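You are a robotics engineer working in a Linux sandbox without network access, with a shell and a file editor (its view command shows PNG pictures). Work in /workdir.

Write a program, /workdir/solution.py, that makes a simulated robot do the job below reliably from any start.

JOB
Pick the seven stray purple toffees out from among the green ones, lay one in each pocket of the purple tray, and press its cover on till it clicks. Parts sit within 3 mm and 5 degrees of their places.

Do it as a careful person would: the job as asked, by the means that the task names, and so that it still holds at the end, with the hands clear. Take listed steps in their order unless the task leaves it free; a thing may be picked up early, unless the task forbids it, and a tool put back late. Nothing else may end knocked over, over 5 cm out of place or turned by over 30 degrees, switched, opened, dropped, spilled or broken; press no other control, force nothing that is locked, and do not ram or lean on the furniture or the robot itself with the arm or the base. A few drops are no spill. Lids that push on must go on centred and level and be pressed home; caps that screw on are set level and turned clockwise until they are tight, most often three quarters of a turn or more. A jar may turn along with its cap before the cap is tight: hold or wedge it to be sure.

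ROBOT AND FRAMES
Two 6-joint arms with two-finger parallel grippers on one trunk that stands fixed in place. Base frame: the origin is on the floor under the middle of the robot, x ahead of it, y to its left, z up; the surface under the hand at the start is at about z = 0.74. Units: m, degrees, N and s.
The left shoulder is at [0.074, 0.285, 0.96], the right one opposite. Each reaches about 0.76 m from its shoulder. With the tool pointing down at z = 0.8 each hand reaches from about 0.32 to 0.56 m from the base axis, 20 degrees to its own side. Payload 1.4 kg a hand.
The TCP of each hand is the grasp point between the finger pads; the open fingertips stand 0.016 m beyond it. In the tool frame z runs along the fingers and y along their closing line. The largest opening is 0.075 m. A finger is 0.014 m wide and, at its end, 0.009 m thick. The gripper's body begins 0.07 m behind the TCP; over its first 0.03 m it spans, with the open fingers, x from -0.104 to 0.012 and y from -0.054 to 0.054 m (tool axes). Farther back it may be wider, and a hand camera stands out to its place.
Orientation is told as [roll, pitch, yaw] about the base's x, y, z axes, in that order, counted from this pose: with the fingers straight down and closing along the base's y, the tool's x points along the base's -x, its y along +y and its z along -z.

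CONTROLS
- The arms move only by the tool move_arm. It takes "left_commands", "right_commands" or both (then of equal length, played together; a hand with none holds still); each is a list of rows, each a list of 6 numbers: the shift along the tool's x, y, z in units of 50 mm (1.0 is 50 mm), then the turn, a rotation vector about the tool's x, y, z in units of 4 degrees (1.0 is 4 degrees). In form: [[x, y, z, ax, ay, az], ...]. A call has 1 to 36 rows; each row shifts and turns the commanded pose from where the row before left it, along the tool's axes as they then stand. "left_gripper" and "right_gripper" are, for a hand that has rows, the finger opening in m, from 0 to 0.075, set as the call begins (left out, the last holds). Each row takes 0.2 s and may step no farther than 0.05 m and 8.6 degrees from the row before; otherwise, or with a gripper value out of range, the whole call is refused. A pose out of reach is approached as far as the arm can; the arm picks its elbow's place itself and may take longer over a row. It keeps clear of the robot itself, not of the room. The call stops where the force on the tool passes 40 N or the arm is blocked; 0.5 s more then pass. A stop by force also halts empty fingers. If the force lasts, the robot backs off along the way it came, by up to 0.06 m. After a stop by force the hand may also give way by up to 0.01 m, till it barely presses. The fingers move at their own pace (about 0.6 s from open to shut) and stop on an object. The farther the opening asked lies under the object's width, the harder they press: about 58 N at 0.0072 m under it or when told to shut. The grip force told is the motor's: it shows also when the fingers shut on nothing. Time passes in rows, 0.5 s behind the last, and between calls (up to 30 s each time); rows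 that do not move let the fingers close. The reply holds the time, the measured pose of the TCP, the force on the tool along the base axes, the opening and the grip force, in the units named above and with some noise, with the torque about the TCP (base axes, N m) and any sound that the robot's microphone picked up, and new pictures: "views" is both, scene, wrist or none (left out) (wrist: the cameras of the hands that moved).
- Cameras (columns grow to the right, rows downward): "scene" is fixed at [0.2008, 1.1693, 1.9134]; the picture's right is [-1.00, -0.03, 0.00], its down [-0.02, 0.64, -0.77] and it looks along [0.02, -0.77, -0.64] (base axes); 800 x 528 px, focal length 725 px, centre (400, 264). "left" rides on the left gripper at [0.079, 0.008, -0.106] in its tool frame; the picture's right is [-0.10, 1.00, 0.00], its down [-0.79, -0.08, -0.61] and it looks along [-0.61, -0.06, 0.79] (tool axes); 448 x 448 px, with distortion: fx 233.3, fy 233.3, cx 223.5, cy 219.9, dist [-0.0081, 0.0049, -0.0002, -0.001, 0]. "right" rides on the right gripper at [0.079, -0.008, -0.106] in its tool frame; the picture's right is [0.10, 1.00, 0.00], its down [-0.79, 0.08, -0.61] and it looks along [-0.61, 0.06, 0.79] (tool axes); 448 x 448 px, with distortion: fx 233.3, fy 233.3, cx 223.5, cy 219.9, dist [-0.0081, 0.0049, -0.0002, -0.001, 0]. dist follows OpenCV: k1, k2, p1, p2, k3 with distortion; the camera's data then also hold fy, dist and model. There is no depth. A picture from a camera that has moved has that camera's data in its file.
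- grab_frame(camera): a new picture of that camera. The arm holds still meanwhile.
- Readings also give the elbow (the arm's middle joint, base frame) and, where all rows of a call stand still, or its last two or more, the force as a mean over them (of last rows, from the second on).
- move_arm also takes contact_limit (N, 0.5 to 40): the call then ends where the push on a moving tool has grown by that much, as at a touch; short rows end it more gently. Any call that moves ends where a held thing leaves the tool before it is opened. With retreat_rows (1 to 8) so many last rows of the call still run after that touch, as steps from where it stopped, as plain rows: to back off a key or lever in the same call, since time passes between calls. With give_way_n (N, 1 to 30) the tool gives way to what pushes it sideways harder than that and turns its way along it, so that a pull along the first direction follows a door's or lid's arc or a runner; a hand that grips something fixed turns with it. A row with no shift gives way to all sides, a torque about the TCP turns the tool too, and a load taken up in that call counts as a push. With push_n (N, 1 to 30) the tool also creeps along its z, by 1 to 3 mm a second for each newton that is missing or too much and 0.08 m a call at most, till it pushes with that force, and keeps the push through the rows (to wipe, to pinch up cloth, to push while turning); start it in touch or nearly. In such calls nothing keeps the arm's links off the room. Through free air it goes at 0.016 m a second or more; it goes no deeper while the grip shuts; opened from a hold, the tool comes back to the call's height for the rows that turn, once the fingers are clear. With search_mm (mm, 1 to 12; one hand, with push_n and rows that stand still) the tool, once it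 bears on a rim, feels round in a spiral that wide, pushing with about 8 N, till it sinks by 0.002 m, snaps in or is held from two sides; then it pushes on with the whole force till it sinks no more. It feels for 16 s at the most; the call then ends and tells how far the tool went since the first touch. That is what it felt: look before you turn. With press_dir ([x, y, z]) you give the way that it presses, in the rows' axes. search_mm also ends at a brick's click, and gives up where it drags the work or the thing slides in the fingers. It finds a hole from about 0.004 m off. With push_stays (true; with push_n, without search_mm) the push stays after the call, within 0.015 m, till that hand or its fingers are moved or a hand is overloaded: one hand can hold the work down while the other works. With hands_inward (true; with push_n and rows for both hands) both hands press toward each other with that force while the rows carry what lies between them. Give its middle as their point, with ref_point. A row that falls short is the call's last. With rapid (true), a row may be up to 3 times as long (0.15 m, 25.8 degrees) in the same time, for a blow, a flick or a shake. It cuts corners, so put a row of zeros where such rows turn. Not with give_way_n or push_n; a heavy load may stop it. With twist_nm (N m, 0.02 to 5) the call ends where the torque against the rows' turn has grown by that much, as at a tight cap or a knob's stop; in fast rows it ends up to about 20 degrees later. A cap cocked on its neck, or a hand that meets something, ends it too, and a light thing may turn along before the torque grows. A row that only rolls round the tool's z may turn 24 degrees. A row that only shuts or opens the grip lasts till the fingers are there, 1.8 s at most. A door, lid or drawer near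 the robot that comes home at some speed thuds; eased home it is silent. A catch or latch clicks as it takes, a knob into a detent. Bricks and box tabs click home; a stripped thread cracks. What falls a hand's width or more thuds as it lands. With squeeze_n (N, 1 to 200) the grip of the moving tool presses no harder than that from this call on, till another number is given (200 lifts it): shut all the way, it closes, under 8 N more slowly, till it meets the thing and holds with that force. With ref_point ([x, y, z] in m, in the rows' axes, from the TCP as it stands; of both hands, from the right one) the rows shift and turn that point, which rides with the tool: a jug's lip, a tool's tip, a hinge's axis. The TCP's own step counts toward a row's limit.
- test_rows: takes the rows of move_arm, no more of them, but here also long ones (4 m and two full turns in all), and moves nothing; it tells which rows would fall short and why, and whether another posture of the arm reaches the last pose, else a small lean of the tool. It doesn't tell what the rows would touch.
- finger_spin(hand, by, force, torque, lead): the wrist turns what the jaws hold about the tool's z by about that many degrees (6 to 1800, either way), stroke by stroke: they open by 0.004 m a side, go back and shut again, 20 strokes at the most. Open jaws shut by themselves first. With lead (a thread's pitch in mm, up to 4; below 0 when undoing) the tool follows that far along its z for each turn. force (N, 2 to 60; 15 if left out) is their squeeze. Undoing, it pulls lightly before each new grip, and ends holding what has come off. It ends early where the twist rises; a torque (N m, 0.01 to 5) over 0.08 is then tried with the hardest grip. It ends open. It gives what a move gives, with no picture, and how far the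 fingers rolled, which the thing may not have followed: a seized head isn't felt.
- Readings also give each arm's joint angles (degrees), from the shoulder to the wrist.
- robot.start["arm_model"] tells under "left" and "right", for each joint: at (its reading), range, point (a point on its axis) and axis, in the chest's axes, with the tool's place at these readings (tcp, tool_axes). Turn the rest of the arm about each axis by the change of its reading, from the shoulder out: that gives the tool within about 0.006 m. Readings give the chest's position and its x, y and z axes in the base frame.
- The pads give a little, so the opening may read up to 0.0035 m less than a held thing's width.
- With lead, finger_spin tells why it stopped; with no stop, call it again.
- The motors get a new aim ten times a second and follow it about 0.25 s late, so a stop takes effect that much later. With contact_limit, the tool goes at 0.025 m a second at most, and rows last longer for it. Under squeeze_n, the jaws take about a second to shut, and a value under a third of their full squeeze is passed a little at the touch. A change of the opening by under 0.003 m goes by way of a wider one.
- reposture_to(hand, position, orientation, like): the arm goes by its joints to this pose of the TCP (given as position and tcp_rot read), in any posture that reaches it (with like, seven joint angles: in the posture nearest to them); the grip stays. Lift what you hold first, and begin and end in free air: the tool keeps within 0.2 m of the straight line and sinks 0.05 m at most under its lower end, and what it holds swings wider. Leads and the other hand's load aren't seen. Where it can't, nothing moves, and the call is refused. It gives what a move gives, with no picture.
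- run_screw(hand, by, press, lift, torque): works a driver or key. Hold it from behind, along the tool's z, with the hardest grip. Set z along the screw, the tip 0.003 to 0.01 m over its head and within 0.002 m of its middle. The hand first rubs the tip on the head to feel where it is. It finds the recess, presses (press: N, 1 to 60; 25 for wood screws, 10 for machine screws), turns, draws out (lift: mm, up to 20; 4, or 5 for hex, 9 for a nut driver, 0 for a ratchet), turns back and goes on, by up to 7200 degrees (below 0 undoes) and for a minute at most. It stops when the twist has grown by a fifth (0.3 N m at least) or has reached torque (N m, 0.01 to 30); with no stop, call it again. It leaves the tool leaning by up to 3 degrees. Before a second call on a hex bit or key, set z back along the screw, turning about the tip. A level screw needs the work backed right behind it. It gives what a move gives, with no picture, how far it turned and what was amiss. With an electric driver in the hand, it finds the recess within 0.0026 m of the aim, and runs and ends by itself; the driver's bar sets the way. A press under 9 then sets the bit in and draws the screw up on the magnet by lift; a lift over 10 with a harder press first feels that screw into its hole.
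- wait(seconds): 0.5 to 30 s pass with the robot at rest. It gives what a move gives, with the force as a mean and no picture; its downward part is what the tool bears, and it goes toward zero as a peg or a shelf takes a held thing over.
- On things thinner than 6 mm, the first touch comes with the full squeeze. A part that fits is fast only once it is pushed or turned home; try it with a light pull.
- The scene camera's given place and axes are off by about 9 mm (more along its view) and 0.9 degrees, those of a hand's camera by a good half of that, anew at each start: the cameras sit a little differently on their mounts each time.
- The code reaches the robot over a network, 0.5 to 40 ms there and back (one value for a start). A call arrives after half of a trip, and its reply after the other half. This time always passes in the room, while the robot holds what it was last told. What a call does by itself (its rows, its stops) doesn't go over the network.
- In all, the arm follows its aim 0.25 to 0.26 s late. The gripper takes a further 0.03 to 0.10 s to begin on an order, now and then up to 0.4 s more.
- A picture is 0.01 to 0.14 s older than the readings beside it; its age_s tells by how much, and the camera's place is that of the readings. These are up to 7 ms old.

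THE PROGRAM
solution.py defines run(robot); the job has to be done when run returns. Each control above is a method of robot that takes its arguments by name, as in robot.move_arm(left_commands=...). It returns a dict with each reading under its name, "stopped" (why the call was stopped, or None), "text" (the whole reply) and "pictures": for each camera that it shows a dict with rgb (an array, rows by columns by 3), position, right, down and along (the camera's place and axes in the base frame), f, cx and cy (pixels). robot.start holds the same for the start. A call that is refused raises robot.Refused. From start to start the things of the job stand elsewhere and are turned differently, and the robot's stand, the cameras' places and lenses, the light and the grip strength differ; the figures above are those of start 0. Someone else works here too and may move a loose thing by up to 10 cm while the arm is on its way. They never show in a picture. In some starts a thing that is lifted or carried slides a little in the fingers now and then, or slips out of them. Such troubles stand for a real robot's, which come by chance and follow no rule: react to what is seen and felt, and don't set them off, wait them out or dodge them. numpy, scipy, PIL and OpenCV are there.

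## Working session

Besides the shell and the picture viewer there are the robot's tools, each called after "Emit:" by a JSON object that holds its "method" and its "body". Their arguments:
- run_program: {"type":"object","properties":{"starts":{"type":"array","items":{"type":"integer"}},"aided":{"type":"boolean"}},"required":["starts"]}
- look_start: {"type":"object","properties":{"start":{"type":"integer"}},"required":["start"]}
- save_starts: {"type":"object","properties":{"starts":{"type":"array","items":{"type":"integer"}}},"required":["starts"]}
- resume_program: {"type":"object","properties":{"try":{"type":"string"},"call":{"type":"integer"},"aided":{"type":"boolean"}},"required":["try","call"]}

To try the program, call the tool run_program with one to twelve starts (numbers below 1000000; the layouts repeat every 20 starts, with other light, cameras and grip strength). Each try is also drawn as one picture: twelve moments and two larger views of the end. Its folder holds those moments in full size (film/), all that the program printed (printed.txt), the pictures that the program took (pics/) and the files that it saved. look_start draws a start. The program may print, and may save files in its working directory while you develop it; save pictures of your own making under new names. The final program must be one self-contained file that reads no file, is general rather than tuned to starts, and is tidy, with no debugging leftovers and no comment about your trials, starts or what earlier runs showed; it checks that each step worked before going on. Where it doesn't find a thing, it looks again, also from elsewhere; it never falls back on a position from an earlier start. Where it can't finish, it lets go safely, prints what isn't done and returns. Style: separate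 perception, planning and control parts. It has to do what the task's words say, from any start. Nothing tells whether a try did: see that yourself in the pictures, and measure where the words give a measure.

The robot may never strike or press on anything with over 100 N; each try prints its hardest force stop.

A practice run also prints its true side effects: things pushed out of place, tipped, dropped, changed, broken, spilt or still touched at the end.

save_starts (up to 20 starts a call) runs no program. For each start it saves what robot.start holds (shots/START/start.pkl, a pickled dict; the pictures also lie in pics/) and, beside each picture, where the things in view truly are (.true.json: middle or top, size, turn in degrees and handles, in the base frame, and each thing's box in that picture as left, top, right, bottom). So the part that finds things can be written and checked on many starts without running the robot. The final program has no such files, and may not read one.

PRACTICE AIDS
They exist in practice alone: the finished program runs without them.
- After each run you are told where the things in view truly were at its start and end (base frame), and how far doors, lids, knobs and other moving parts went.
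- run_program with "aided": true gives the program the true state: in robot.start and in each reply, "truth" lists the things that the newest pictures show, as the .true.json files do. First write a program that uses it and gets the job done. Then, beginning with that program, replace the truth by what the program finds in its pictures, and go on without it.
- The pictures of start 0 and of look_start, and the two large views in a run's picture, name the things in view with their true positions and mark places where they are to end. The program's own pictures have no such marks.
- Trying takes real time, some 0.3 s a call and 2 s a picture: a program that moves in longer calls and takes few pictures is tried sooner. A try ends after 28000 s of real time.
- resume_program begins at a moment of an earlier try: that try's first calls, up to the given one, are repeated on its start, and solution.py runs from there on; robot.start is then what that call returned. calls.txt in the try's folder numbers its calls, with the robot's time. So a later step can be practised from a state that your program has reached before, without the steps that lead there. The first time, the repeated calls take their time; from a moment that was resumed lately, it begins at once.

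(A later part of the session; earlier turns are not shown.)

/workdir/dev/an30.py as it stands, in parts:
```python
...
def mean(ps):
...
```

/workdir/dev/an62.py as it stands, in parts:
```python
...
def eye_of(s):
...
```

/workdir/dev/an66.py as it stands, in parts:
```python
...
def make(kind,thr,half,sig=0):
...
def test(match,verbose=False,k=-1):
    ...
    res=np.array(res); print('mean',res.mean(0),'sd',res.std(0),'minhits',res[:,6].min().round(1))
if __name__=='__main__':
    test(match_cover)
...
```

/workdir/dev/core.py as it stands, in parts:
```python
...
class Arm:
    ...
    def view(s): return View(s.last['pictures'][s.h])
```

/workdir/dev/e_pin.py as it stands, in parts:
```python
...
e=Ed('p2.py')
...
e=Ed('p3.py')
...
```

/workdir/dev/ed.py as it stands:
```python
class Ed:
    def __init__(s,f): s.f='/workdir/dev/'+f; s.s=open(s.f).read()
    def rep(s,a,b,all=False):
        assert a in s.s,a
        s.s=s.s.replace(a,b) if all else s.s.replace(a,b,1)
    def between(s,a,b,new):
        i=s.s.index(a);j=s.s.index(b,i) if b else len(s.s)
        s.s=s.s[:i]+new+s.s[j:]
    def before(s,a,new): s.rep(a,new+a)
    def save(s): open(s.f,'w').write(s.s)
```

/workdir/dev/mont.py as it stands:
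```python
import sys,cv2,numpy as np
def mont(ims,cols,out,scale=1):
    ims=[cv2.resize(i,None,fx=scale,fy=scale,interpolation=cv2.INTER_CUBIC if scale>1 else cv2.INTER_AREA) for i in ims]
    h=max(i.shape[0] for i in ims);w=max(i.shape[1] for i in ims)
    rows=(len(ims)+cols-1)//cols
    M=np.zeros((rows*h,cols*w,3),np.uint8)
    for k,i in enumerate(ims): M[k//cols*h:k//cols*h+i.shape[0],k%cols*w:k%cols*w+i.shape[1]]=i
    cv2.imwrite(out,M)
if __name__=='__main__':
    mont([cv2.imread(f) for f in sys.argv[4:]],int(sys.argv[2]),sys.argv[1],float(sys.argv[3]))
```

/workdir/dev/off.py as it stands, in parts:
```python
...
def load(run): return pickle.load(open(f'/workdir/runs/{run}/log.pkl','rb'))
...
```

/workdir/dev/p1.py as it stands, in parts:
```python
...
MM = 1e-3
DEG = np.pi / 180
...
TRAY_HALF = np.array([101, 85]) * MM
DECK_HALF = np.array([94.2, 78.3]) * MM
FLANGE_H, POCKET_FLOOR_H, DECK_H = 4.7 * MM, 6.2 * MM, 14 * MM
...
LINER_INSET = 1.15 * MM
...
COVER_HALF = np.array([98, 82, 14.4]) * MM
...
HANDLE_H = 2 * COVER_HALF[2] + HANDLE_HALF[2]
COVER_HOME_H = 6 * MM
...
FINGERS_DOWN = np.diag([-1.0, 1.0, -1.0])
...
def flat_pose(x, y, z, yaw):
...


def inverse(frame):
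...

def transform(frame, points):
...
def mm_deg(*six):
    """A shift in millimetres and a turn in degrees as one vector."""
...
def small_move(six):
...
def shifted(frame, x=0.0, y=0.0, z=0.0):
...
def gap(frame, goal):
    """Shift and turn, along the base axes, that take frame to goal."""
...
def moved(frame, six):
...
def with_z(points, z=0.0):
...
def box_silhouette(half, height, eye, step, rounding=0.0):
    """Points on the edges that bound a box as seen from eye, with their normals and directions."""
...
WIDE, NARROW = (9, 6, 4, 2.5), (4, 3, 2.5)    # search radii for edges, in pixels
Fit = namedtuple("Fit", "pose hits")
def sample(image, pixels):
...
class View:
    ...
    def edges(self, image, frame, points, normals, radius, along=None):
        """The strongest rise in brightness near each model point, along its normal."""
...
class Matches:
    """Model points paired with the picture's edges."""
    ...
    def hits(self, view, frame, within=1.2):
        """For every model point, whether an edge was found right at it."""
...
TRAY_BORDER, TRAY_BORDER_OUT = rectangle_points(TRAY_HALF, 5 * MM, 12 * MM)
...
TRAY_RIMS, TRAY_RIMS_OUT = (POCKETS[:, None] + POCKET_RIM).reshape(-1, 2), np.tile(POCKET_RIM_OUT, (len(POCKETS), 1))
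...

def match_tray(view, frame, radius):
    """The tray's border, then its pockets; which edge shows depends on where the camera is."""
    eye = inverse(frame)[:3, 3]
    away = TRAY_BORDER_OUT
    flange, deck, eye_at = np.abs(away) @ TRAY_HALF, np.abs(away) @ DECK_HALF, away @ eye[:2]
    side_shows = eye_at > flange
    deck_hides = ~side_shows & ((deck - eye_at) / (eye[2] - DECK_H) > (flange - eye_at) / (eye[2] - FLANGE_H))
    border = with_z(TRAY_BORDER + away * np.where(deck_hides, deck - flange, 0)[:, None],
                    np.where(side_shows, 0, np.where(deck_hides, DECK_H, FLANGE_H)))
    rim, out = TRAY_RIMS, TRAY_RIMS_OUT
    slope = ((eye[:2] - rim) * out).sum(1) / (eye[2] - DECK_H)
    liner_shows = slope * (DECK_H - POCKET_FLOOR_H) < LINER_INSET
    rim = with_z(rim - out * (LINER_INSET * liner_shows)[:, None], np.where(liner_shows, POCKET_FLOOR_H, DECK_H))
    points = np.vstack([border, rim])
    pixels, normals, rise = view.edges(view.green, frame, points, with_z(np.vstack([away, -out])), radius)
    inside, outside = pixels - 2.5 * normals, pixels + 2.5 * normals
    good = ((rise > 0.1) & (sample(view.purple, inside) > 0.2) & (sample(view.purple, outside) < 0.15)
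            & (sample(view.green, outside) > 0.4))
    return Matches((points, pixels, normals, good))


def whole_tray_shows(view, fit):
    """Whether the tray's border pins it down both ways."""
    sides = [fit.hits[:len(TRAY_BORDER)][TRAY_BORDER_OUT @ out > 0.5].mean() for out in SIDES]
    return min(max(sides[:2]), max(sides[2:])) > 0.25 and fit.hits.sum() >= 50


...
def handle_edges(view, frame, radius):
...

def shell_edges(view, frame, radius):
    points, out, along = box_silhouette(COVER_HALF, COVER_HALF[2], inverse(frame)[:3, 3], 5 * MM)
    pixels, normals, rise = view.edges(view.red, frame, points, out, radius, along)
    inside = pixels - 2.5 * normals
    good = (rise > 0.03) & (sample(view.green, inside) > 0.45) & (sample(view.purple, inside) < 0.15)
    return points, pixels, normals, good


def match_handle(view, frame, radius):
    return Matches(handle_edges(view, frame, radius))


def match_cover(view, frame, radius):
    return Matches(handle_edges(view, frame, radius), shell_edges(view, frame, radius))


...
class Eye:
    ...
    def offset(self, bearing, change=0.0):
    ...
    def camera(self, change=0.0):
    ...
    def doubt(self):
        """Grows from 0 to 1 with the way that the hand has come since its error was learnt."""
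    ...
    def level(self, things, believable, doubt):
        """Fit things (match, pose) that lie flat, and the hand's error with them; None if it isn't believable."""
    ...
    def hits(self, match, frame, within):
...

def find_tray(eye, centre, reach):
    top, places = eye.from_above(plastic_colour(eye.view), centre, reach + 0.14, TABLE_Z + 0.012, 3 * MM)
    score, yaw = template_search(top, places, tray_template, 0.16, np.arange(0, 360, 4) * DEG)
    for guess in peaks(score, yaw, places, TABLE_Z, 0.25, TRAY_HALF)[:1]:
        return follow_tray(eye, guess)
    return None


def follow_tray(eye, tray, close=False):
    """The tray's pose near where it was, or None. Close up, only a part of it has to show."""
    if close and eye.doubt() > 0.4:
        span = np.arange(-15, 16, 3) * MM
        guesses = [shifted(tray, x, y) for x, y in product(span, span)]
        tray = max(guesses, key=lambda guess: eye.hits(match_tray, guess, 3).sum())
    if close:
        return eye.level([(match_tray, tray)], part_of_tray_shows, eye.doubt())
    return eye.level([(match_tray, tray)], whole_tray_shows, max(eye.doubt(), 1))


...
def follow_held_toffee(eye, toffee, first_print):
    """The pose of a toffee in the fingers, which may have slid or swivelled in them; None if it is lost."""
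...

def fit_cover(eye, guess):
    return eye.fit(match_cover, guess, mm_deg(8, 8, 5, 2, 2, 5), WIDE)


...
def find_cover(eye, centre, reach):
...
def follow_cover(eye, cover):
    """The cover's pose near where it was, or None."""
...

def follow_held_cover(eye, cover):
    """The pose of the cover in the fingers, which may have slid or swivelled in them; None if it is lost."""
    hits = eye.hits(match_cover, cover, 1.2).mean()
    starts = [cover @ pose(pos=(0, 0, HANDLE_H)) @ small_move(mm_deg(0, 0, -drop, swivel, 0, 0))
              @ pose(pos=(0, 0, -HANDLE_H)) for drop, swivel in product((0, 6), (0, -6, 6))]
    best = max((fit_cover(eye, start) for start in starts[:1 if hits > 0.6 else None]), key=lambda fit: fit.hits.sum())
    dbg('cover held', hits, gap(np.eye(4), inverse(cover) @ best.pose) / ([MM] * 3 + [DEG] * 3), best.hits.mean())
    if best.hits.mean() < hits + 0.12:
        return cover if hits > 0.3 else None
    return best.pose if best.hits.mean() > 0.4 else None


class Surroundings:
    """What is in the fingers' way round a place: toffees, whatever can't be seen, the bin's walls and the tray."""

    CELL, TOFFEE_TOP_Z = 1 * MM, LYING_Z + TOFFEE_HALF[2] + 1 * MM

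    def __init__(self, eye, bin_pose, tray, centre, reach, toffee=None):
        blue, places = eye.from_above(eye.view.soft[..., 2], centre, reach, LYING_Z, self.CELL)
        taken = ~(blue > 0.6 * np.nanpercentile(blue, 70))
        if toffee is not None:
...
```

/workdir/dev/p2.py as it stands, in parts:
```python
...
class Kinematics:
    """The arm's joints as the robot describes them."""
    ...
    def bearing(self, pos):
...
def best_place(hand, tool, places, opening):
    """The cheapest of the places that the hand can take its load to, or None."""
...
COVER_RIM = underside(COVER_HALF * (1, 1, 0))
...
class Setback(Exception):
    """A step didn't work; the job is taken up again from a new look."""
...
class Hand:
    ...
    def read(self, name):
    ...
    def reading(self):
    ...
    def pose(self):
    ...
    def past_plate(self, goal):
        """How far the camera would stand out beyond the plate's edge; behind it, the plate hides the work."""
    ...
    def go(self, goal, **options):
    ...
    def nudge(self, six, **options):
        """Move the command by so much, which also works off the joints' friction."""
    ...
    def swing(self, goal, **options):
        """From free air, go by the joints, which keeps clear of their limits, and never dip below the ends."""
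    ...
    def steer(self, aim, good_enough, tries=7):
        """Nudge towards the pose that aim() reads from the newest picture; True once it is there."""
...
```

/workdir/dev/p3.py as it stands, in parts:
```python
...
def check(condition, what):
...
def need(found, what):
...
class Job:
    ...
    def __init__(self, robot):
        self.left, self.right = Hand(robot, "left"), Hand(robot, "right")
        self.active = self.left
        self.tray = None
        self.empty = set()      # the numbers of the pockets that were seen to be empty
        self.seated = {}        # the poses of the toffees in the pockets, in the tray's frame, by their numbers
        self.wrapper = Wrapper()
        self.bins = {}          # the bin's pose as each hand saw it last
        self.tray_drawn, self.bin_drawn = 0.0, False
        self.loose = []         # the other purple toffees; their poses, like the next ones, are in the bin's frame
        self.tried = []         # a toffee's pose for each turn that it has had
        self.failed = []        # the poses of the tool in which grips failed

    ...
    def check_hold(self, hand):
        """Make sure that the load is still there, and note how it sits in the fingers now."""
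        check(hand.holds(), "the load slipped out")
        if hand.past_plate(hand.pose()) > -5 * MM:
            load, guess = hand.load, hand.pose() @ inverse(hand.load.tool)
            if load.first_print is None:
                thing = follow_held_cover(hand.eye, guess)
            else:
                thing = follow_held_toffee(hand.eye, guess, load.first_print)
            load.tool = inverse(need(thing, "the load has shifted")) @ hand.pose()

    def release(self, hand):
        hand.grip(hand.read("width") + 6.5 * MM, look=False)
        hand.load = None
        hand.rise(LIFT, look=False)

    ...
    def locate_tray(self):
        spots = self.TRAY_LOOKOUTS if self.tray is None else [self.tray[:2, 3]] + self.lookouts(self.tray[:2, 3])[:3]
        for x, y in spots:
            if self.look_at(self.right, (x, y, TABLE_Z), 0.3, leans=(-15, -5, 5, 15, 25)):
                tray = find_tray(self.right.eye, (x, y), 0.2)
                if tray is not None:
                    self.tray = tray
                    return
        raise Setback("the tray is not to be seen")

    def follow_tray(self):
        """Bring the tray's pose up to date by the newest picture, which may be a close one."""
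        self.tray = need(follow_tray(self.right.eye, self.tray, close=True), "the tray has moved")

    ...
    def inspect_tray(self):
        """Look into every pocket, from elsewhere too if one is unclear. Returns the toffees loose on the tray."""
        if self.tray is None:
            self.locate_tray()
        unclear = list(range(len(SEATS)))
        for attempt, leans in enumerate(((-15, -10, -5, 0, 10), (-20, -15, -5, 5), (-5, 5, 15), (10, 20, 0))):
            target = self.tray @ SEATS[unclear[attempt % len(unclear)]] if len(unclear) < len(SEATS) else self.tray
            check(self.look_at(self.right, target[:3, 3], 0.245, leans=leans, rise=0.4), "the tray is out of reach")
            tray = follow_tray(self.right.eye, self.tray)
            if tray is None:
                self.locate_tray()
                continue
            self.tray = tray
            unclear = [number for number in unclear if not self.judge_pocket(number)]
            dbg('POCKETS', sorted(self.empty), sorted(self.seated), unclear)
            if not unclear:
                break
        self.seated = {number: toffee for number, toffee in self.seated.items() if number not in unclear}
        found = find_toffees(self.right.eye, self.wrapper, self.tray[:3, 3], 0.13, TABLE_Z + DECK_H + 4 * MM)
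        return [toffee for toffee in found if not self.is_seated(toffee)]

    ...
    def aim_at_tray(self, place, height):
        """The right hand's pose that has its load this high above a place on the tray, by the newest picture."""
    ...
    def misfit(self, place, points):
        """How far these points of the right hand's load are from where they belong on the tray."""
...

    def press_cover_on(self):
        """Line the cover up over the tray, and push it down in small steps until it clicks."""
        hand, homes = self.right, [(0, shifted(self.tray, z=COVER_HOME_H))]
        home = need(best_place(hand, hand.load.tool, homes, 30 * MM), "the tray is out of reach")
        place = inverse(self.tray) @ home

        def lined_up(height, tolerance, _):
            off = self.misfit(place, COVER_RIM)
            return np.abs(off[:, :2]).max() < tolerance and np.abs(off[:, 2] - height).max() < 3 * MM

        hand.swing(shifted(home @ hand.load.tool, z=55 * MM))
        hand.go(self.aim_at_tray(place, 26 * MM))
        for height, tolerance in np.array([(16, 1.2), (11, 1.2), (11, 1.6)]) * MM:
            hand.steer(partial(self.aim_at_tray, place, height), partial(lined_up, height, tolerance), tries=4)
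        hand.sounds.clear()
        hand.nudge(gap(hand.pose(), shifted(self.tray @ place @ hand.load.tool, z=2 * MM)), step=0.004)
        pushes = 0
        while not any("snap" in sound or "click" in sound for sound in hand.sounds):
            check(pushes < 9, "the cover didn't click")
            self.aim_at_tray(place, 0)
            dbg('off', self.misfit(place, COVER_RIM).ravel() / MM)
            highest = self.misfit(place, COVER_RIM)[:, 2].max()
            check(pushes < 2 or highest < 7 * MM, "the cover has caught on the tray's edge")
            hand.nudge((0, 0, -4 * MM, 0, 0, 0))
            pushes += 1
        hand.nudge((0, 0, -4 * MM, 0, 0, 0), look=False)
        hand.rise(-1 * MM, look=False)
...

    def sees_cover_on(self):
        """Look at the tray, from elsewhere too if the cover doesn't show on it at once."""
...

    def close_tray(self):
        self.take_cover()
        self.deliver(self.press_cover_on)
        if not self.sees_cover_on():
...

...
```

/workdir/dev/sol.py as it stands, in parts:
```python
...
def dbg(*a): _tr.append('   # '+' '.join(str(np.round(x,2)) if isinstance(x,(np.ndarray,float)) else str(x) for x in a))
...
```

```bash
cd /workdir/dev && cat > an67.py <<'E'
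# collect the pictures in which the cover was looked for
from an62 import *
import glob,re
out=[]
for f in sorted(glob.glob('/workdir/tmp/cov_*.pkl')):
    run=f.split('cov_')[1][:-4]; mount=pickle.load(open(f,'rb'))[0]['mount']; L=pickle.load(open(f'/workdir/runs/{run}/log.pkl','rb'))
    exec(open('/workdir/dev/p2.py').read().split('def body_points')[0]); arm=Kinematics(L[0][2],'right')
    i=None;err=np.zeros(3);side='r';tray=None;who=''
    for l in open(f'/workdir/runs/{run}/trace.txt'):
        if l[0].isdigit():
            j=int(l.split()[0]); side=l.split()[3]; who=l.split()[2]
            if L[j][2].get('pictures'): i=j
        elif '# level' in l and 'True' in l and side=='r':
            err=np.array(re.findall(r'\[(.*?)\]',l)[-1].split(),float)*[DEG,DEG,MM]
            if 'match_tray' in l:
                tray=flat_pose(*np.array(re.findall(r'\[(.*?)\]',l)[0].split(),float)*MM,float(l.split(']')[1].split()[0])*DEG)
                if 'sees_cover_on' in who:
                    r=L[i][2]; reading=pose(Rotation.from_euler('xyz',r['right_tcp_rot'],degrees=True).as_matrix()@FINGERS_DOWN,r['right_position'])
                    out.append(dict(run=run,i=i,kind='on',mount=mount,error=err,reading=reading,bearing=arm.bearing(reading[:3,3]),pic=r['pictures']['right'],tray=tray))
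        elif '# cover [' in l:
            a=re.findall(r'\[(.*?)\]',l); p=np.array(a[0].split(),float)*MM; yaw,most=map(float,l.split(']')[-1].split())
            r=L[i][2]; reading=pose(Rotation.from_euler('xyz',r['right_tcp_rot'],degrees=True).as_matrix()@FINGERS_DOWN,r['right_position'])
            out.append(dict(run=run,i=i,kind='search' if 'search_cover' in who else 'grip',mount=mount,error=err,reading=reading,bearing=arm.bearing(reading[:3,3]),pic=r['pictures']['right'],cover=flat_pose(*p,yaw*DEG),most=most))
pickle.dump(out,open('/workdir/tmp/covpics.pkl','wb')); print(len(out))
E
python3 an67.py; cat > an68.py <<'E'
from an66 import *
import an62
P=pickle.load(open('/workdir/tmp/covpics.pkl','rb'))
new=make('diff',.012,COVER_HALF,1); old=an62.match_cover
for kind in ('search','grip','on'):
    R=[]
    for s in P:
        if s['kind']!=kind: continue
        row=[]
        for m in (old,new):
            an62.match_cover=m; e=eye_of(s)
            if kind=='on':
                fit=an62.fit_cover(e,shifted(s['tray'],z=COVER_HOME_H)); row+=[fit.hits.mean(),fit.pose[2,3]/MM-746]
            else:
                if not s['cover'][:3,3].any(): row+=[np.nan,np.nan]; continue
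                c=an62.find_cover(e,s['cover'][:2,3],.1) if kind=='search' else an62.follow_cover(e,shifted(s['cover'],.002,-.002,.002))
                row+=[0,np.nan] if c is None else [e.hits(m,c,1.2).mean(),c[2,3]/MM-740]
        R.append(row)
        if row[2]<row[0]-.08 or row[2]<.5: print(kind,s['run'],s['i'],np.round(np.array(row)*[100,1,100,1]))
    R=np.array(R)*[100,1,100,1]; print(kind,len(R),'mean',np.nanmean(R,0),'sd',np.nanstd(R,0),'min',np.nanmin(R,0))
E
python3 an68.py
```

```text
233
search 034_start108 635 [84. -8. 73. -4.]
search 034_start112 474 [84. -3. 75.  1.]
search 034_start112 498 [89. -3. 80.  0.]
search 034_start115 673 [87. -5. 73. -3.]
search 54 mean [73.7 -3.9 76.7 -2.9] sd [8.9 4.4 8.1 4.5] min [ 50.9 -13.5  61.3 -11.6]
grip 033_start82 472 [73.  4. 65.  6.]
grip 033_start83 519 [71. -9. 56. -7.]
grip 033_start83 521 [71. -9. 60. -7.]
grip 033_start87 432 [73.  2. 65.  2.]
grip 033_start87 436 [63.  2. 52.  2.]
grip 033_start87 439 [70.  1. 50.  2.]
grip 033_start87 441 [69.  2. 51.  2.]
grip 033_start87 443 [57.  3. 45.  4.]
grip 033_start91 518 [ 49. -12.  40. -11.]
grip 033_start91 542 [ 46. -11.  45. -11.]
grip 033_start93 398 [44. -2. 46. -2.]
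grip 034_start111 539 [ 68. -13.  44. -16.]
grip 034_start111 541 [ 50. -13.   0.  nan]
grip 034_start111 543 [ 50. -13.   0.  nan]
grip 034_start111 545 [ 49. -13.   0.  nan]
grip 034_start111 547 [ 51. -13.   0.  nan]
grip 034_start111 549 [ 48. -12.   0.  nan]
grip 034_start111 569 [ 67. -12.  57. -11.]
grip 034_start111 571 [ 64. -11.  55. -11.]
grip 034_start111 573 [ 64. -11.  48. -11.]
grip 034_start111 575 [ 63. -11.  46. -11.]
grip 034_start111 577 [ 65. -11.  40. -11.]
grip 034_start111 579 [ 52. -11.   0.  nan]
grip 034_start111 660 [73.  4. 61.  1.]
grip 034_start111 662 [71.  4. 62.  1.]
grip 034_start111 666 [71.  4. 61.  1.]
grip 034_start111 668 [72.  4. 63.  1.]
grip 034_start111 670 [67.  1. 39.  1.]
grip 034_start112 476 [71. -2. 57. -0.]
grip 034_start112 482 [60. -7. 46. -4.]
grip 034_start114 384 [76. -2. 64. -2.]
grip 156 mean [71.8 -2.4 71.4 -1.4] sd [ 8.8  5.2 19.3  4.8] min [ 43.8 -13.6   0.  -15.7]
on 23 mean [59.4  3.2 68.1  8.2] sd [6.9 2.7 4.3 2.5] min [47.2 -1.  58.5  4.7]
```

```bash
cd /workdir/dev && cat > an69.py <<'E'
from an66 import *
import an62
def make2(thr,thr_in):
    def shell(view,frame,radius):
        points,out,along=box_silhouette(COVER_HALF,COVER_HALF[2],inverse(frame)[:3,3],5*MM)
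        warm=view.red-view.green
        pixels,normals,rise=view.edges(view.red,frame,points,out,radius,along)
        tp,_,tr=view.edges(warm,frame,points,out,radius,along)
        tinted=(tr>thr)&(sample(view.soft[...,0]-view.soft[...,1],tp-1.5*normals)<thr_in)
        pixels=np.where(tinted[:,None],tp,pixels)
        inside=pixels-2*normals
        good=(tinted|(rise>.03))&(sample(view.green,inside)>.45)&(sample(view.purple,inside)<.15)
        return points,pixels,normals,good
    return lambda view,frame,radius: Matches(handle_edges(view,frame,radius),shell(view,frame,radius))
P=pickle.load(open('/workdir/tmp/covpics.pkl','rb')); old=an62.match_cover
def bench(new,verbose=True):
  for kind in ('search','grip','on'):
    R=[]
    for s in P:
        if s['kind']!=kind: continue
        row=[]
        for m in (old,new):
            an62.match_cover=m; e=eye_of(s)
            if kind=='on':
                fit=an62.fit_cover(e,shifted(s['tray'],z=COVER_HOME_H)); row+=[fit.hits.mean(),fit.pose[2,3]/MM-746]
            else:
                if not s['cover'][:3,3].any(): row+=[np.nan,np.nan]; continue
                c=an62.find_cover(e,s['cover'][:2,3],.1) if kind=='search' else an62.follow_cover(e,shifted(s['cover'],.002,-.002,.002))
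                row+=[0,np.nan] if c is None else [e.hits(m,c,1.2).mean(),c[2,3]/MM-740]
        R.append(row)
        if verbose and (row[2]<row[0]-.1 or row[2]<.48): print(kind,s['run'],s['i'],np.round(np.array(row)*[100,1,100,1]))
    R=np.array(R)*[100,1,100,1]; print(kind,len(R),'mean',np.nanmean(R,0),'sd',np.nanstd(R,0),'min',np.nanmin(R,0))
if __name__=='__main__':
    for a in ((.02,-.01),(.03,-.015),(.04,-.02)):
        print(a,end=' '); test(make2(*a))
    bench(make2(.025,-.015))
E
python3 an69.py
```

```text
(0.02, -0.01) mean [ 0.8  0.6  2.  -0.1  0.  -0.1  6.7] sd [0.9 0.8 0.7 0.4 0.6 0.2 0.9] minhits 4.6
(0.03, -0.015) mean [ 0.7  1.   1.9 -0.1  0.  -0.1  6.4] sd [0.9 0.9 0.7 0.4 0.5 0.2 0.7] minhits 4.7
(0.04, -0.02) mean [ 0.5  1.2  1.1 -0.1  0.4 -0.2  6.2] sd [0.8 1.1 1.  0.4 0.6 0.2 0.8] minhits 4.5
search 54 mean [73.7 -3.9 74.5 -3.1] sd [8.9 4.4 7.6 4.5] min [ 50.9 -13.5  60.4 -12.9]
grip 033_start91 518 [ 49. -12.  47. -11.]
grip 033_start93 398 [44. -2. 44. -2.]
grip 034_start111 547 [ 51. -13.  48. -11.]
grip 034_start111 549 [ 48. -12.  47. -12.]
grip 034_start112 476 [71. -2. 56. -1.]
grip 034_start112 480 [59. -1. 49. -0.]
grip 156 mean [71.8 -2.4 75.1 -1.8] sd [ 8.8  5.2 10.9  5.2] min [ 43.8 -13.6  43.8 -13.1]
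on 034_start111 741 [58.  2. 45. 11.]
on 23 mean [59.4  3.2 62.8  7.9] sd [6.9 2.7 6.3 2.4] min [47.2 -1.  44.8  4.4]
```

```bash
cd /workdir/dev && cat > an70.py <<'E'
from an66 import *
import an62
def tray_border(view, frame, radius):
    m=match_tray(view,frame,radius); n=len(TRAY_BORDER); k=m.good[:n].sum()
    pts=np.zeros((n,3));px=np.zeros((n,2));nr=np.zeros((n,2)); pts[m.good[:n]]=m.points[:k];px[m.good[:n]]=m.pixels[:k];nr[m.good[:n]]=m.normals[:k]
    return pts,px,nr,m.good[:n]
def mk(img,thr):
  def match_full(view,frame,radius):
    points=with_z(TRAY_RIMS,DECK_H)
    im={'blue':view.blue,'purple':view.purple,'bg':view.blue-view.green}[img]
    pixels,normals,rise=view.edges(im,frame,points,with_z(TRAY_RIMS_OUT),radius)
    deck=sample(view.purple,pixels+2*normals)
    good=(rise>thr)&(deck>.2)&(sample(view.purple,pixels-2*normals)<.6*deck)
    return Matches(tray_border(view,frame,radius),(points,pixels,normals,good))
  return match_full
tint=make('diff',.015,COVER_HALF,1)
def run(match,cm,verbose=False,show=()):
    res=[];drift=[]
    for n,S in D:
        err=S[0]['error'].copy(); tray=S[0]['tray']; last=None; seq=[]
        for s in S:
            if last is not None and last['i']==s['i']: continue
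            e=eye_of(s); e.error=err.copy(); e.levelled_at=None if last is None else last['reading']
            if last is not None and s['height']>last['height']: tray=s['tray']; e.error=s['error'].copy()
            t=e.level([(match,tray)],part_of_tray_shows,min(e.doubt(),1)); last=s
            if t is None: print(n,s['i'],'lost'); continue
            tray=t; err=e.error; hp=moved(s['reading'],e.offset(s['bearing'])); cover=hp@inverse(s['tool'])
            home=tray@s['place']; flip=flat_pose(0,0,0,np.pi if transform(inverse(home),e.camera()[:3,3])[1]>0 else 0)
            fit=e.fit(cm,cover,mm_deg(8,8,5,2,2,5),WIDE)
            seq.append(np.r_[gap(np.eye(4),inverse(home@flip)@fit.pose@flip)/([MM]*3+[DEG]*3),fit.hits.mean()*10,e.hits(match,tray,1.2).sum(),tray[:2,3]/MM,err/[DEG,DEG,MM]])
            if n in show: print(n,s['i'],round(s['height']/MM),seq[-1])
        res.append(seq[-1])
        if verbose: print(n,res[-1])
    res=np.array(res)[:,:8]; print('mean',res.mean(0),'sd',res.std(0))
if __name__=='__main__':
    run(match_tray,tint)
    for a in (('blue',.08),('purple',.08),('bg',.05)):
        print(a,end=' '); run(mk(*a),tint)
E
python3 an70.py
```

```text
mean [ 0.8  0.4  2.1 -0.   0.  -0.1  6.5 88.6] sd [ 0.8  0.6  0.7  0.4  0.5  0.2  1.1 17. ]
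('blue', 0.08) mean [ -0.1   0.5   1.5   0.2  -0.3  -0.1   6.5 205.5] sd [ 0.3  0.5  0.4  0.3  0.5  0.2  1.1 24.7]
('purple', 0.08) mean [ -0.3   0.1   2.    0.2  -0.8  -0.1   6.5 200. ] sd [ 0.3  0.6  0.6  0.3  0.6  0.2  1.1 30.9]
('bg', 0.05) mean [ -0.1   0.2   1.7   0.3  -0.5  -0.1   6.5 226.3] sd [ 0.3  0.5  0.4  0.3  0.6  0.2  1.1 24.6]
```

```bash
cd /workdir/dev && cat > an71.py <<'E'
from an70 import *
from an69 import make2
m=mk('bg',.05)
run(m,match_cover); run(m,make2(.015,-.01)); run(m,make2(.02,-.01))
run(m,tint,show=('111','t87'))
E
python3 an71.py
```

```text
mean [ -0.5   1.5   0.3   0.1   0.1  -0.2   6.  226.3] sd [ 0.4  1.   0.7  0.3  0.4  0.2  0.9 24.6]
mean [ -0.1   0.5   1.6   0.2  -0.5  -0.1   6.7 226.3] sd [ 0.3  0.9  0.4  0.3  0.6  0.2  0.9 24.6]
mean [ -0.1   0.5   1.6   0.2  -0.5  -0.1   6.7 226.3] sd [ 0.3  0.9  0.4  0.3  0.6  0.2  0.9 24.6]
t87 447 26 [  -6.     0.2   45.2   -1.7    0.2    0.1    4.2  268.   330.3 -536.4    1.     0.9   -3.6]
t87 449 16 [  -2.    -5.1   23.9   -0.1    0.1   -0.1    3.8  287.   330.3 -537.     1.1    0.6   -3.3]
t87 452 16 [  -0.8   -1.9   16.1    0.2    0.4    0.2    4.2  277.   328.9 -537.5    0.7    0.7   -3.4]
t87 454 11 [  -0.3   -2.    11.6    0.6    0.1    0.2    4.6  254.   329.8 -537.2    0.9    0.6   -3.3]
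t87 456 11 [   0.5   -4.2   11.6    0.9   -0.    -0.     4.4  282.   330.1 -537.1    1.1    0.6   -3.2]
t87 458 0 [   0.9   -3.9    7.9    1.3    0.1    0.     4.5  274.   330.7 -536.4    1.2    0.6   -3.1]
t87 460 0 [   0.7   -2.8    7.1    1.6    0.1    0.1    4.2  265.   330.8 -536.2    1.2    0.6   -2.9]
t87 462 0 [   0.6   -1.9    5.7    2.5    0.     0.     4.2  279.   330.9 -536.     1.2    0.6   -2.6]
t87 468 26 [  -4.8    2.1   47.7   -1.1    0.6    0.7    4.7  292.   330.2 -536.3    1.1    0.8   -3.5]
t87 471 16 [  -2.    -4.2   24.4    0.3    0.2    0.4    3.9  284.   330.5 -536.5    1.2    0.7   -3.4]
t87 473 16 [   0.8   -1.1   16.5    0.8   -0.3    0.6    3.9  277.   330.2 -536.6    1.1    0.7   -3.2]
t87 475 16 [  -1.    -2.    15.4    0.7    0.1    1.1    4.1  264.   329.9 -537.     1.     0.7   -3.6]
t87 477 16 [  -0.5   -2.5   15.5    0.6   -0.     0.8    4.3  259.   329.8 -537.1    1.     0.7   -3.6]
t87 479 16 [   0.5   -2.4   16.1    0.6   -0.     0.5    4.   261.   329.4 -537.2    0.9    0.7   -3.4]
t87 481 11 [  -0.    -4.4   13.1    1.1    0.4    0.3    4.9  281.   330.2 -537.     1.1    0.6   -3.4]
t87 483 11 [   2.1   -3.9   12.1    1.2    0.     0.1    4.3  279.   331.2 -536.     1.1    0.6   -3.3]
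t87 485 11 [  -1.1   -1.8   10.4    0.8    0.3    0.2    4.6  249.   330.4 -535.9    1.     0.6   -3.4]
t87 487 11 [  -1.3   -1.9   11.4    0.6    0.4    0.3    4.8  253.   330.4 -536.2    1.1    0.6   -3.3]
t87 489 0 [   0.1   -1.9    7.9    0.9    0.4    0.5    4.7  281.   330.6 -536.3    1.3    0.6   -3.1]
t87 491 0 [   0.2   -1.7    7.7    1.1    0.5    0.5    4.7  284.   330.6 -536.3    1.3    0.7   -2.9]
t87 494 0 [   0.1    0.3    2.     1.1    0.4    0.4    4.4  271.   330.6 -536.9    1.2    0.6   -3. ]
t87 496 0 [   0.2    0.4    1.9    1.1    0.3    0.4    4.3  268.   330.2 -536.7    1.2    0.6   -2.6]
t87 498 0 [   0.2    0.6    1.6    1.     0.2    0.3    4.7  269.   330.1 -536.8    1.2    0.6   -2.4]
t87 500 0 [   0.3    0.6    1.4    1.1    0.2    0.4    4.2  263.   330.2 -536.8    1.2    0.5   -2. ]
t87 502 0 [   0.4    0.6    1.3    1.     0.1    0.3    4.3  263.   330.3 -536.7    1.2    0.6   -1.8]
111 583 26 [  -2.4   -3.6   62.8   -1.5    0.5   -0.9    4.3  269.   278.5 -485.2   -0.1   -4.    -0.5]
111 585 16 [  -4.9  -13.5   27.7    1.2   -1.8   -2.1    4.3  286.   278.8 -485.4    0.3   -4.2    0.6]
111 588 16 [  -2.3  -17.6   22.     2.1   -2.8   -3.5    5.2  265.   279.  -485.6    0.3   -4.3    1. ]
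111 590 16 [  -0.4  -16.9   22.5    2.5   -3.    -3.7    4.9  273.   279.1 -485.6    0.3   -4.2    1.2]
111 592 16 [  -0.4  -16.6   22.6    2.7   -3.2   -3.7    5.4  265.   279.1 -485.5    0.3   -4.2    1.2]
111 594 16 [   0.6  -15.8   22.     2.6   -3.2   -3.4    5.3  270.   279.4 -485.1    0.3   -4.2    1.2]
111 596 11 [   0.6  -15.7   15.8    2.2   -2.3   -3.1    4.9  260.   279.8 -484.8    0.3   -4.2    1. ]
111 598 11 [  -1.5  -12.6   14.9    2.5   -2.7   -3.1    5.4  260.   279.3 -485.5    0.3   -4.3    1.2]
111 600 0 [   0.3  -10.7   11.6    3.    -3.    -3.2    5.4  256.   279.2 -485.2    0.3   -4.2    1.7]
111 602 0 [   0.   -10.6   10.5    3.    -2.5   -3.3    5.4  256.   279.4 -485.2    0.3   -4.3    1.6]
111 604 0 [   0.   -10.     9.2    3.3   -1.8   -3.3    5.3  253.   279.4 -485.2    0.4   -4.4    1.6]
111 606 0 [   0.1   -9.9    9.2    3.4   -1.8   -3.3    5.   251.   279.5 -485.2    0.4   -4.3    1.6]
111 618 26 [  -4.1    4.1   60.8   -5.8    0.1   -0.5    4.5  174.   264.3 -485.2   -2.4   -1.    -1.8]
111 620 16 [  -4.9  -22.9   31.3    2.1   -2.1   -2.3    4.8  276.   279.3 -485.2    0.3   -4.3    0.8]
111 622 16 [  -0.4  -13.6   21.5    2.2   -2.1   -2.5    4.9  265.   279.6 -485.1    0.3   -4.3    1.2]
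111 624 16 [   1.5  -10.9   22.1    2.4   -2.8   -2.8    4.4  271.   279.3 -485.2    0.4   -4.3    1.5]
111 626 16 [   0.9  -10.8   21.8    2.3   -2.8   -2.8    4.8  273.   279.6 -485.1    0.4   -4.3    1.3]
111 628 16 [  -0.   -11.6   20.4    2.2   -2.9   -2.6    4.6  267.   279.6 -485.3    0.4   -4.3    1.6]
111 631 11 [  -0.    -9.4   17.5    2.2   -3.    -2.8    5.1  262.   279.3 -485.2    0.3   -4.3    1.5]
111 633 0 [   0.1   -7.9   11.     2.5   -2.8   -2.7    5.   258.   278.8 -485.7    0.4   -4.4    1.6]
111 635 0 [  -0.3   -4.5    8.6    3.5   -2.4   -2.3    5.2  248.   278.7 -486.1    0.6   -4.4    1.8]
111 637 0 [  -0.3   -4.2    8.7    3.6   -2.5   -2.3    5.1  250.   278.8 -486.     0.6   -4.5    2. ]
111 678 26 [  -3.5    6.4   57.6   -5.     1.5    0.2    4.3  168.   263.3 -484.3   -2.3   -0.3   -2.8]
111 680 16 [  -5.   -19.8   29.1    1.9   -2.    -2.1    4.6  268.   278.8 -485.5    0.4   -4.3    0.3]
111 682 16 [   0.6  -13.5   22.1    2.2   -3.2   -2.3    5.6  258.   279.3 -485.     0.5   -4.4    0.5]
111 684 16 [   0.4  -10.5   22.     2.3   -3.5   -2.7    5.3  254.   279.  -485.4    0.5   -4.4    0.6]
111 686 11 [   0.8   -9.5   16.6    2.4   -3.6   -2.4    5.   250.   278.9 -485.5    0.6   -4.4    0.9]
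111 688 11 [  -1.   -11.3   13.4    1.9   -3.1   -2.7    6.   246.   278.7 -485.6    0.6   -4.5    0.8]
111 690 11 [  -0.6  -10.6   13.7    1.6   -3.2   -2.8    6.   247.   279.1 -485.4    0.5   -4.4    0.7]
111 692 11 [  -0.9   -9.6   14.2    1.4   -3.5   -2.5    5.8  252.   278.8 -485.6    0.5   -4.5    0.5]
111 694 0 [  -3.4   -5.2    9.7    2.2   -2.5   -2.     6.   247.   278.  -486.6    0.5   -4.5    0.6]
111 696 0 [  -3.2   -4.8    9.     2.4   -2.3   -1.8    6.   242.   278.  -486.4    0.5   -4.5    0.6]
111 698 0 [  -3.3   -4.6    8.2    2.5   -2.2   -1.9    5.9  234.   278.1 -486.2    0.5   -4.5    0.7]
111 704 26 [  -3.5   -9.3   62.9   -1.8    0.7   -1.4    3.6  286.   279.1 -484.7    0.1   -4.2   -0.5]
111 706 16 [  -2.5   -8.    28.6   -0.3   -1.7   -0.7    4.7  272.   278.7 -485.9    0.3   -4.4   -0.4]
111 709 16 [  -0.3   -5.7   17.7   -0.6   -1.4   -0.6    5.7  256.   278.8 -485.9    0.3   -4.4   -0.3]
111 711 16 [   2.7   -2.9   18.8   -0.5   -1.9   -0.2    4.4  289.   279.  -486.     0.3   -4.4    0. ]
111 713 16 [   1.5   -2.1   18.9   -0.6   -1.9   -0.1    4.8  290.   279.  -486.     0.3   -4.4   -0.4]
111 715 11 [   2.4   -0.2   16.3   -0.3   -2.1   -0.1    4.9  265.   278.8 -485.9    0.4   -4.5   -0.2]
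111 717 11 [   1.7   -1.9   14.5   -0.7   -1.9   -0.6    4.5  275.   278.9 -485.7    0.5   -4.5   -0.4]
111 719 0 [   0.     0.     6.4   -0.5   -1.5   -0.5    5.1  243.   278.3 -486.8    0.4   -4.5   -0.4]
111 721 0 [   0.2    0.4    3.8   -0.4   -1.5   -0.5    5.1  247.   278.1 -486.8    0.4   -4.6   -0.4]
111 723 0 [   0.2    0.4    3.5   -0.2   -1.4   -0.5    5.2  246.   278.3 -486.7    0.4   -4.6   -0.2]
111 725 0 [   0.     0.3    2.9   -0.2   -1.3   -0.5    5.3  251.   278.7 -486.5    0.2   -4.7    0.3]
111 727 0 [  -0.     0.6    2.2   -0.1   -1.1   -0.4    5.1  243.   278.5 -486.7    0.2   -4.6    0.3]
mean [ -0.1   0.2   1.7   0.3  -0.5  -0.1   6.5 226.3] sd [ 0.3  0.5  0.4  0.3  0.6  0.2  1.1 24.6]
```

```bash
cd /workdir/dev && cat > an72.py <<'E'
from an70 import *
def follow(e,cover,match,spreads,radii=WIDE):
    hits=e.hits(match,cover,1.2).mean()
    starts=[cover@pose(pos=(0,0,HANDLE_H))@small_move(mm_deg(0,0,-drop,swivel,0,0))@pose(pos=(0,0,-HANDLE_H)) for drop,swivel in product((0,6),(0,-6,6))]
    best=max((e.fit(match,st,spreads,radii) for st in starts[:1 if hits>.6 else None]),key=lambda f:f.hits.sum())
    return (best.pose,best.hits.mean()) if best.hits.mean()>hits+MARGIN else (cover,hits)
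for MARGIN,sp in ((0,(8,8,5,2,2,5)),(.04,(8,8,5,2,2,5)),(.04,(2,4,4,3,1,1))):
  out=[];ends=[]
  for n,S in D:
    tool=S[0]['tool']; seq=[]; last=None
    for k,s in enumerate(S):
        if s['i']==last: continue
        last=s['i']; e=eye_of(s)
        if k and s['height']>S[k-1]['height']: tool=s['tool']; seq=[]
        c,h=follow(e,s['pose']@inverse(tool),tint,mm_deg(*sp)); tool=inverse(c)@s['pose']
        if s['height']>0: seq.append((inverse(tool),h))
    g=np.array([np.r_[gap(np.eye(4),inverse(seq[-1][0])@t)/([MM]*3+[DEG]*3),h*100] for t,h in seq])
    out.append(np.r_[np.ptp(g[1:,:6],axis=0),g[:,6].min()])
    t=e.level([(mk('bg',.05),s['tray'])],part_of_tray_shows,.5); home=t@s['place']; c=moved(s['reading'],e.offset(s['bearing']))@inverse(tool)
    flip=flat_pose(0,0,0,np.pi if transform(inverse(home),e.camera()[:3,3])[1]>0 else 0)
    ends.append(gap(np.eye(4),inverse(home@flip)@c@flip)/([MM]*3+[DEG]*3))
    if out[-1][1]>1.2 or out[-1][6]<45: print('  ',n,out[-1],ends[-1])
  print(MARGIN,sp,'ptp',np.mean(out,0),'end',np.mean(ends,0),np.std(ends,0))
E
python3 an72.py
```

```text
   t87 [ 0.1  0.2  0.3  0.1  0.2  0.1 39.3] [0.4 0.6 1.3 1.  0.2 0.3]
   t91 [ 0.1  0.3  0.2  0.2  0.2  0.1 34.4] [ 0.6  0.9  1.3  0.4 -0.1 -0.3]
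   t93 [ 1.2  2.4  3.2  0.1  1.9  0.2 42.9] [-0.   1.7  1.1  0.2  0.1  0.1]
   111 [ 0.2  0.2  0.1  0.1  0.3  0.2 37.9] [-0.   0.6  2.2 -0.1 -1.1 -0.4]
   114 [ 1.1  1.7  3.1  0.2  1.5  0.1 44.2] [ 0.2  0.7  1.7  0.1 -0.9 -0.5]
0 (8, 8, 5, 2, 2, 5) ptp [ 0.2  0.3  0.4  0.1  0.2  0.1 58.5] end [-0.1  0.2  1.7  0.2 -0.5 -0.1] [0.3 0.5 0.4 0.3 0.5 0.2]
   t87 [ 0.   0.   0.   0.   0.   0.  37.9] [0.3 0.8 1.2 1.  0.1 0.3]
   t91 [ 0.   0.   0.   0.   0.   0.  33.9] [ 0.6  0.9  1.3  0.4 -0.1 -0.3]
   t93 [ 0.   0.   0.   0.   0.   0.  41.5] [0.  1.7 1.1 0.2 0.1 0.1]
   111 [ 0.   0.   0.   0.   0.   0.  37.9] [-0.   0.5  2.2 -0.1 -1.1 -0.4]
   114 [ 1.   1.6  2.7  0.3  1.4  0.2 42.4] [ 0.2  0.7  1.7  0.1 -0.9 -0.5]
0.04 (8, 8, 5, 2, 2, 5) ptp [ 0.1  0.1  0.2  0.   0.1  0.  58. ] end [-0.1  0.2  1.7  0.2 -0.5 -0.1] [0.2 0.5 0.5 0.3 0.5 0.2]
   t87 [ 0.   0.   0.   0.   0.   0.  38.8] [0.3 0.8 1.2 1.  0.1 0.3]
   t91 [ 0.   0.   0.   0.   0.   0.  33.9] [ 0.6  0.9  1.3  0.4 -0.1 -0.3]
   t93 [ 0.   0.   0.   0.   0.   0.  41.5] [0.  1.7 1.1 0.2 0.1 0.1]
   111 [ 0.   0.   0.   0.   0.   0.  36.2] [-0.   0.5  2.2 -0.1 -1.1 -0.4]
   114 [ 1.   1.6  2.7  0.2  1.4  0.2 42.4] [ 0.3  0.8  1.6  0.1 -1.  -0.5]
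0.04 (2, 4, 4, 3, 1, 1) ptp [ 0.1  0.1  0.1  0.   0.1  0.  58. ] end [-0.1  0.2  1.7  0.2 -0.5 -0.1] [0.2 0.6 0.5 0.3 0.6 0.2]
```

```bash
cd /workdir/dev && cat > /tmp/e.py <<'E'
import sys; sys.path.insert(0,'/workdir/dev')
from ed import Ed
e=Ed('p1.py')
e.between('def match_tray(view','def whole_tray_shows','''def tray_outline(eye):
    """Where the tray ends as seen from eye: at its foot, at its flange or at its deck."""
    away = TRAY_BORDER_OUT
    flange, deck, eye_at = np.abs(away) @ TRAY_HALF, np.abs(away) @ DECK_HALF, away @ eye[:2]
    side_shows = eye_at > flange
    deck_hides = ~side_shows & ((deck - eye_at) / (eye[2] - DECK_H) > (flange - eye_at) / (eye[2] - FLANGE_H))
    return with_z(TRAY_BORDER + away * np.where(deck_hides, deck - flange, 0)[:, None],
                  np.where(side_shows, 0, np.where(deck_hides, DECK_H, FLANGE_H)))


def plastic_edges(view, frame, points, out, radius):
    """Where the tray's plastic ends against something light."""
    pixels, normals, rise = view.edges(view.green, frame, points, with_z(out), radius)
    inside, outside = pixels - 2.5 * normals, pixels + 2.5 * normals
    good = ((rise > 0.1) & (sample(view.purple, inside) > 0.2) & (sample(view.purple, outside) < 0.15)
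            & (sample(view.green, outside) > 0.4))
    return points, pixels, normals, good


def match_tray(view, frame, radius):
    """The tray's border, then the white liners of its pockets, whose edges the rims may hide."""
    eye = inverse(frame)[:3, 3]
    rim, out = TRAY_RIMS, TRAY_RIMS_OUT
    slope = ((eye[:2] - rim) * out).sum(1) / (eye[2] - DECK_H)
    liner_shows = slope * (DECK_H - POCKET_FLOOR_H) < LINER_INSET
    rim = with_z(rim - out * (LINER_INSET * liner_shows)[:, None], np.where(liner_shows, POCKET_FLOOR_H, DECK_H))
    return Matches(plastic_edges(view, frame, tray_outline(eye), TRAY_BORDER_OUT, radius),
                   plastic_edges(view, frame, rim, -out, radius))


def match_full_tray(view, frame, radius):
    """The tray's border, then the rims of its filled pockets, which also show through the cover."""
    rim = with_z(TRAY_RIMS, DECK_H)
    pixels, normals, rise = view.edges(view.blue - view.green, frame, rim, with_z(TRAY_RIMS_OUT), radius)
    deck, pocket = sample(view.purple, pixels + 2 * normals), sample(view.purple, pixels - 2 * normals)
    return Matches(plastic_edges(view, frame, tray_outline(inverse(frame)[:3, 3]), TRAY_BORDER_OUT, radius),
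                   (rim, pixels, normals, (rise > 0.05) & (deck > 0.2) & (pocket < 0.6 * deck)))


''')
e.between('def shell_edges(','def match_handle','''def shell_edges(view, frame, image, least, radius):
    points, out, along = box_silhouette(COVER_HALF, COVER_HALF[2], inverse(frame)[:3, 3], 5 * MM)
    pixels, normals, rise = view.edges(image, frame, points, out, radius, along)
    inside = pixels - 2.5 * normals
    good = (rise > least) & (sample(view.green, inside) > 0.45) & (sample(view.purple, inside) < 0.15)
    return points, pixels, normals, good


''')
e.rep('''    return Matches(handle_edges(view, frame, radius), shell_edges(view, frame, radius))
''','''    """The handle, then the shell by its shade, which shows against any background."""
    return Matches(handle_edges(view, frame, radius), shell_edges(view, frame, view.red, 0.03, radius))


def match_held_cover(view, frame, radius):
    """The handle, then the shell by its tint, which is fainter than its shade but takes in its bright rim."""
    warmth = view.soft[..., 0] - view.soft[..., 1]
    return Matches(handle_edges(view, frame, radius), shell_edges(view, frame, warmth, 0.015, radius))
''')
e.rep('def find_tray(eye, centre, reach):','def find_tray(eye, match, centre, reach):')
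e.rep('return follow_tray(eye, guess)','return follow_tray(eye, match, guess)')
e.rep('def follow_tray(eye, tray, close=False):','def follow_tray(eye, match, tray, close=False):')
e.rep('eye.hits(match_tray, guess, 3)','eye.hits(match, guess, 3)')
e.rep('eye.level([(match_tray, tray)]','eye.level([(match, tray)]',True)
e.rep('''def fit_cover(eye, guess):
    return eye.fit(match_cover, guess,''','''def fit_cover(eye, guess, match=match_cover):
    return eye.fit(match, guess,''')
e.between('def follow_held_cover','class Surroundings','''def follow_held_cover(eye, cover):
    """The pose of the cover in the fingers, which may have slid or swivelled in them; None if it is lost."""
    def refit(along, down, swivel):
        handle = pose(pos=(0, 0, HANDLE_H))
        start = cover @ handle @ small_move(mm_deg(0, along, -down, swivel, 0, 0)) @ inverse(handle)
        return fit_cover(eye, start, match_held_cover)

    as_before = Fit(cover, eye.hits(match_held_cover, cover, 1.2))
    slips = product((0, -9, 9), (0, 6), (0, -8, 8)) if as_before.hits.mean() < 0.6 else [(0, 0, 0)]
    fits = [(0, as_before)] + [(0.1 if any(slip) else 0.04, refit(*slip)) for slip in slips]
    _, best = max(fits, key=lambda pair: pair[1].hits.mean() - pair[0])
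    dbg('cover held', as_before.hits.mean(), gap(np.eye(4), inverse(cover) @ best.pose) / ([MM] * 3 + [DEG] * 3), best.hits.mean())
    return best.pose if best.hits.mean() > 0.25 else None


''')
e.save()
e=Ed('p3.py')
e.rep('''        self.tray = None
''','''        self.tray = None
        self.match_tray = match_tray
''')
e.between('''        if hand.past_plate(hand.pose()) > -5 * MM:
            load, guess''','    def release(self','''        load, thing = hand.load, hand.pose() @ inverse(hand.load.tool)
        if load.first_print is None:
            thing = follow_held_cover(hand.eye, thing)
        elif hand.past_plate(hand.pose()) > -5 * MM:
            thing = follow_held_toffee(hand.eye, thing, load.first_print)
        load.tool = inverse(need(thing, "the load has shifted")) @ hand.pose()

''')
e.rep('find_tray(self.right.eye, (x, y)','find_tray(self.right.eye, self.match_tray, (x, y)')
e.rep('''        self.tray = need(follow_tray(self.right.eye, self.tray, close=True), "the tray has moved")''','''        self.tray = need(follow_tray(self.right.eye, self.match_tray, self.tray, close=True), "the tray has moved")''')
e.rep('follow_tray(self.right.eye, self.tray)','follow_tray(self.right.eye, self.match_tray, self.tray)',True)
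e.rep('''    def close_tray(self):
''','''    def close_tray(self):
        self.match_tray = match_full_tray
''')
e.between('''    def press_cover_on(self):''','    def sees_cover_on','''    def push_cover_home(self, place):
        """Push down in small steps until it clicks. While the rim still rests on the deck, shift it over as well."""
        hand, on_deck = self.right, 0
        hand.sounds.clear()
        hand.nudge(gap(hand.pose(), shifted(self.tray @ place @ hand.load.tool, z=3 * MM)), step=0.004)
        for _ in range(12):
            if any("snap" in sound or "click" in sound for sound in hand.sounds):
                return
            x, y, _, _, _, turn = gap(hand.pose(), self.aim_at_tray(place, 0))
            dbg('off', self.misfit(place, COVER_RIM).ravel() / MM)
            if self.misfit(place, COVER_RIM)[:, 2].max() > DECK_H - COVER_HOME_H - 0.5 * MM:
                on_deck += 1
                check(on_deck < 5, "the cover has caught on the tray's edge")
                hand.nudge((x, y, -2 * MM, 0, 0, turn))
            else:
                hand.nudge((0, 0, -4 * MM, 0, 0, 0))
        raise Setback("the cover didn't click")

    def press_cover_on(self):
        """Line the cover up over the tray, push it home and let go."""
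        hand, homes = self.right, [(0, shifted(self.tray, z=COVER_HOME_H))]
        home = need(best_place(hand, hand.load.tool, homes, 30 * MM), "the tray is out of reach")
        place = inverse(self.tray) @ home

        def lined_up(height, tolerance, _):
            off = self.misfit(place, COVER_RIM)
            return np.abs(off[:, :2]).max() < tolerance and np.abs(off[:, 2] - height).max() < 3 * MM

        hand.swing(shifted(home @ hand.load.tool, z=55 * MM))
        hand.go(self.aim_at_tray(place, 26 * MM))
        for height, tolerance in np.array([(17, 1.2), (12, 1.2), (12, 1.6)]) * MM:
            hand.steer(partial(self.aim_at_tray, place, height), partial(lined_up, height, tolerance), tries=4)
        check(np.abs(self.misfit(place, COVER_RIM)[:, :2]).max() < 4 * MM, "the cover won't line up")
        self.push_cover_home(place)
        hand.nudge((0, 0, -4 * MM, 0, 0, 0), look=False)
        hand.rise(-1 * MM, look=False)
        self.release(hand)

''')
e.save()
E
python3 /tmp/e.py && grep -n "follow_tray(\|find_tray(" p?.py
```

```text
p1.py:587:def find_tray(eye, match, centre, reach):
p1.py:591:        return follow_tray(eye, match, guess)
p1.py:595:def follow_tray(eye, match, tray, close=False):
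p3.py:128:                tray = find_tray(self.right.eye, self.match_tray, (x, y), 0.2)
p3.py:134:    def follow_tray(self):
p3.py:136:        self.tray = need(follow_tray(self.right.eye, self.match_tray, self.tray, close=True), "the tray has moved")
p3.py:167:            tray = follow_tray(self.right.eye, self.match_tray, self.tray)
p3.py:266:            self.follow_tray()
p3.py:368:        self.follow_tray()
p3.py:417:        self.follow_tray()
p3.py:545:            self.follow_tray()
p3.py:689:        tray = follow_tray(self.right.eye, self.match_tray, self.tray)
```

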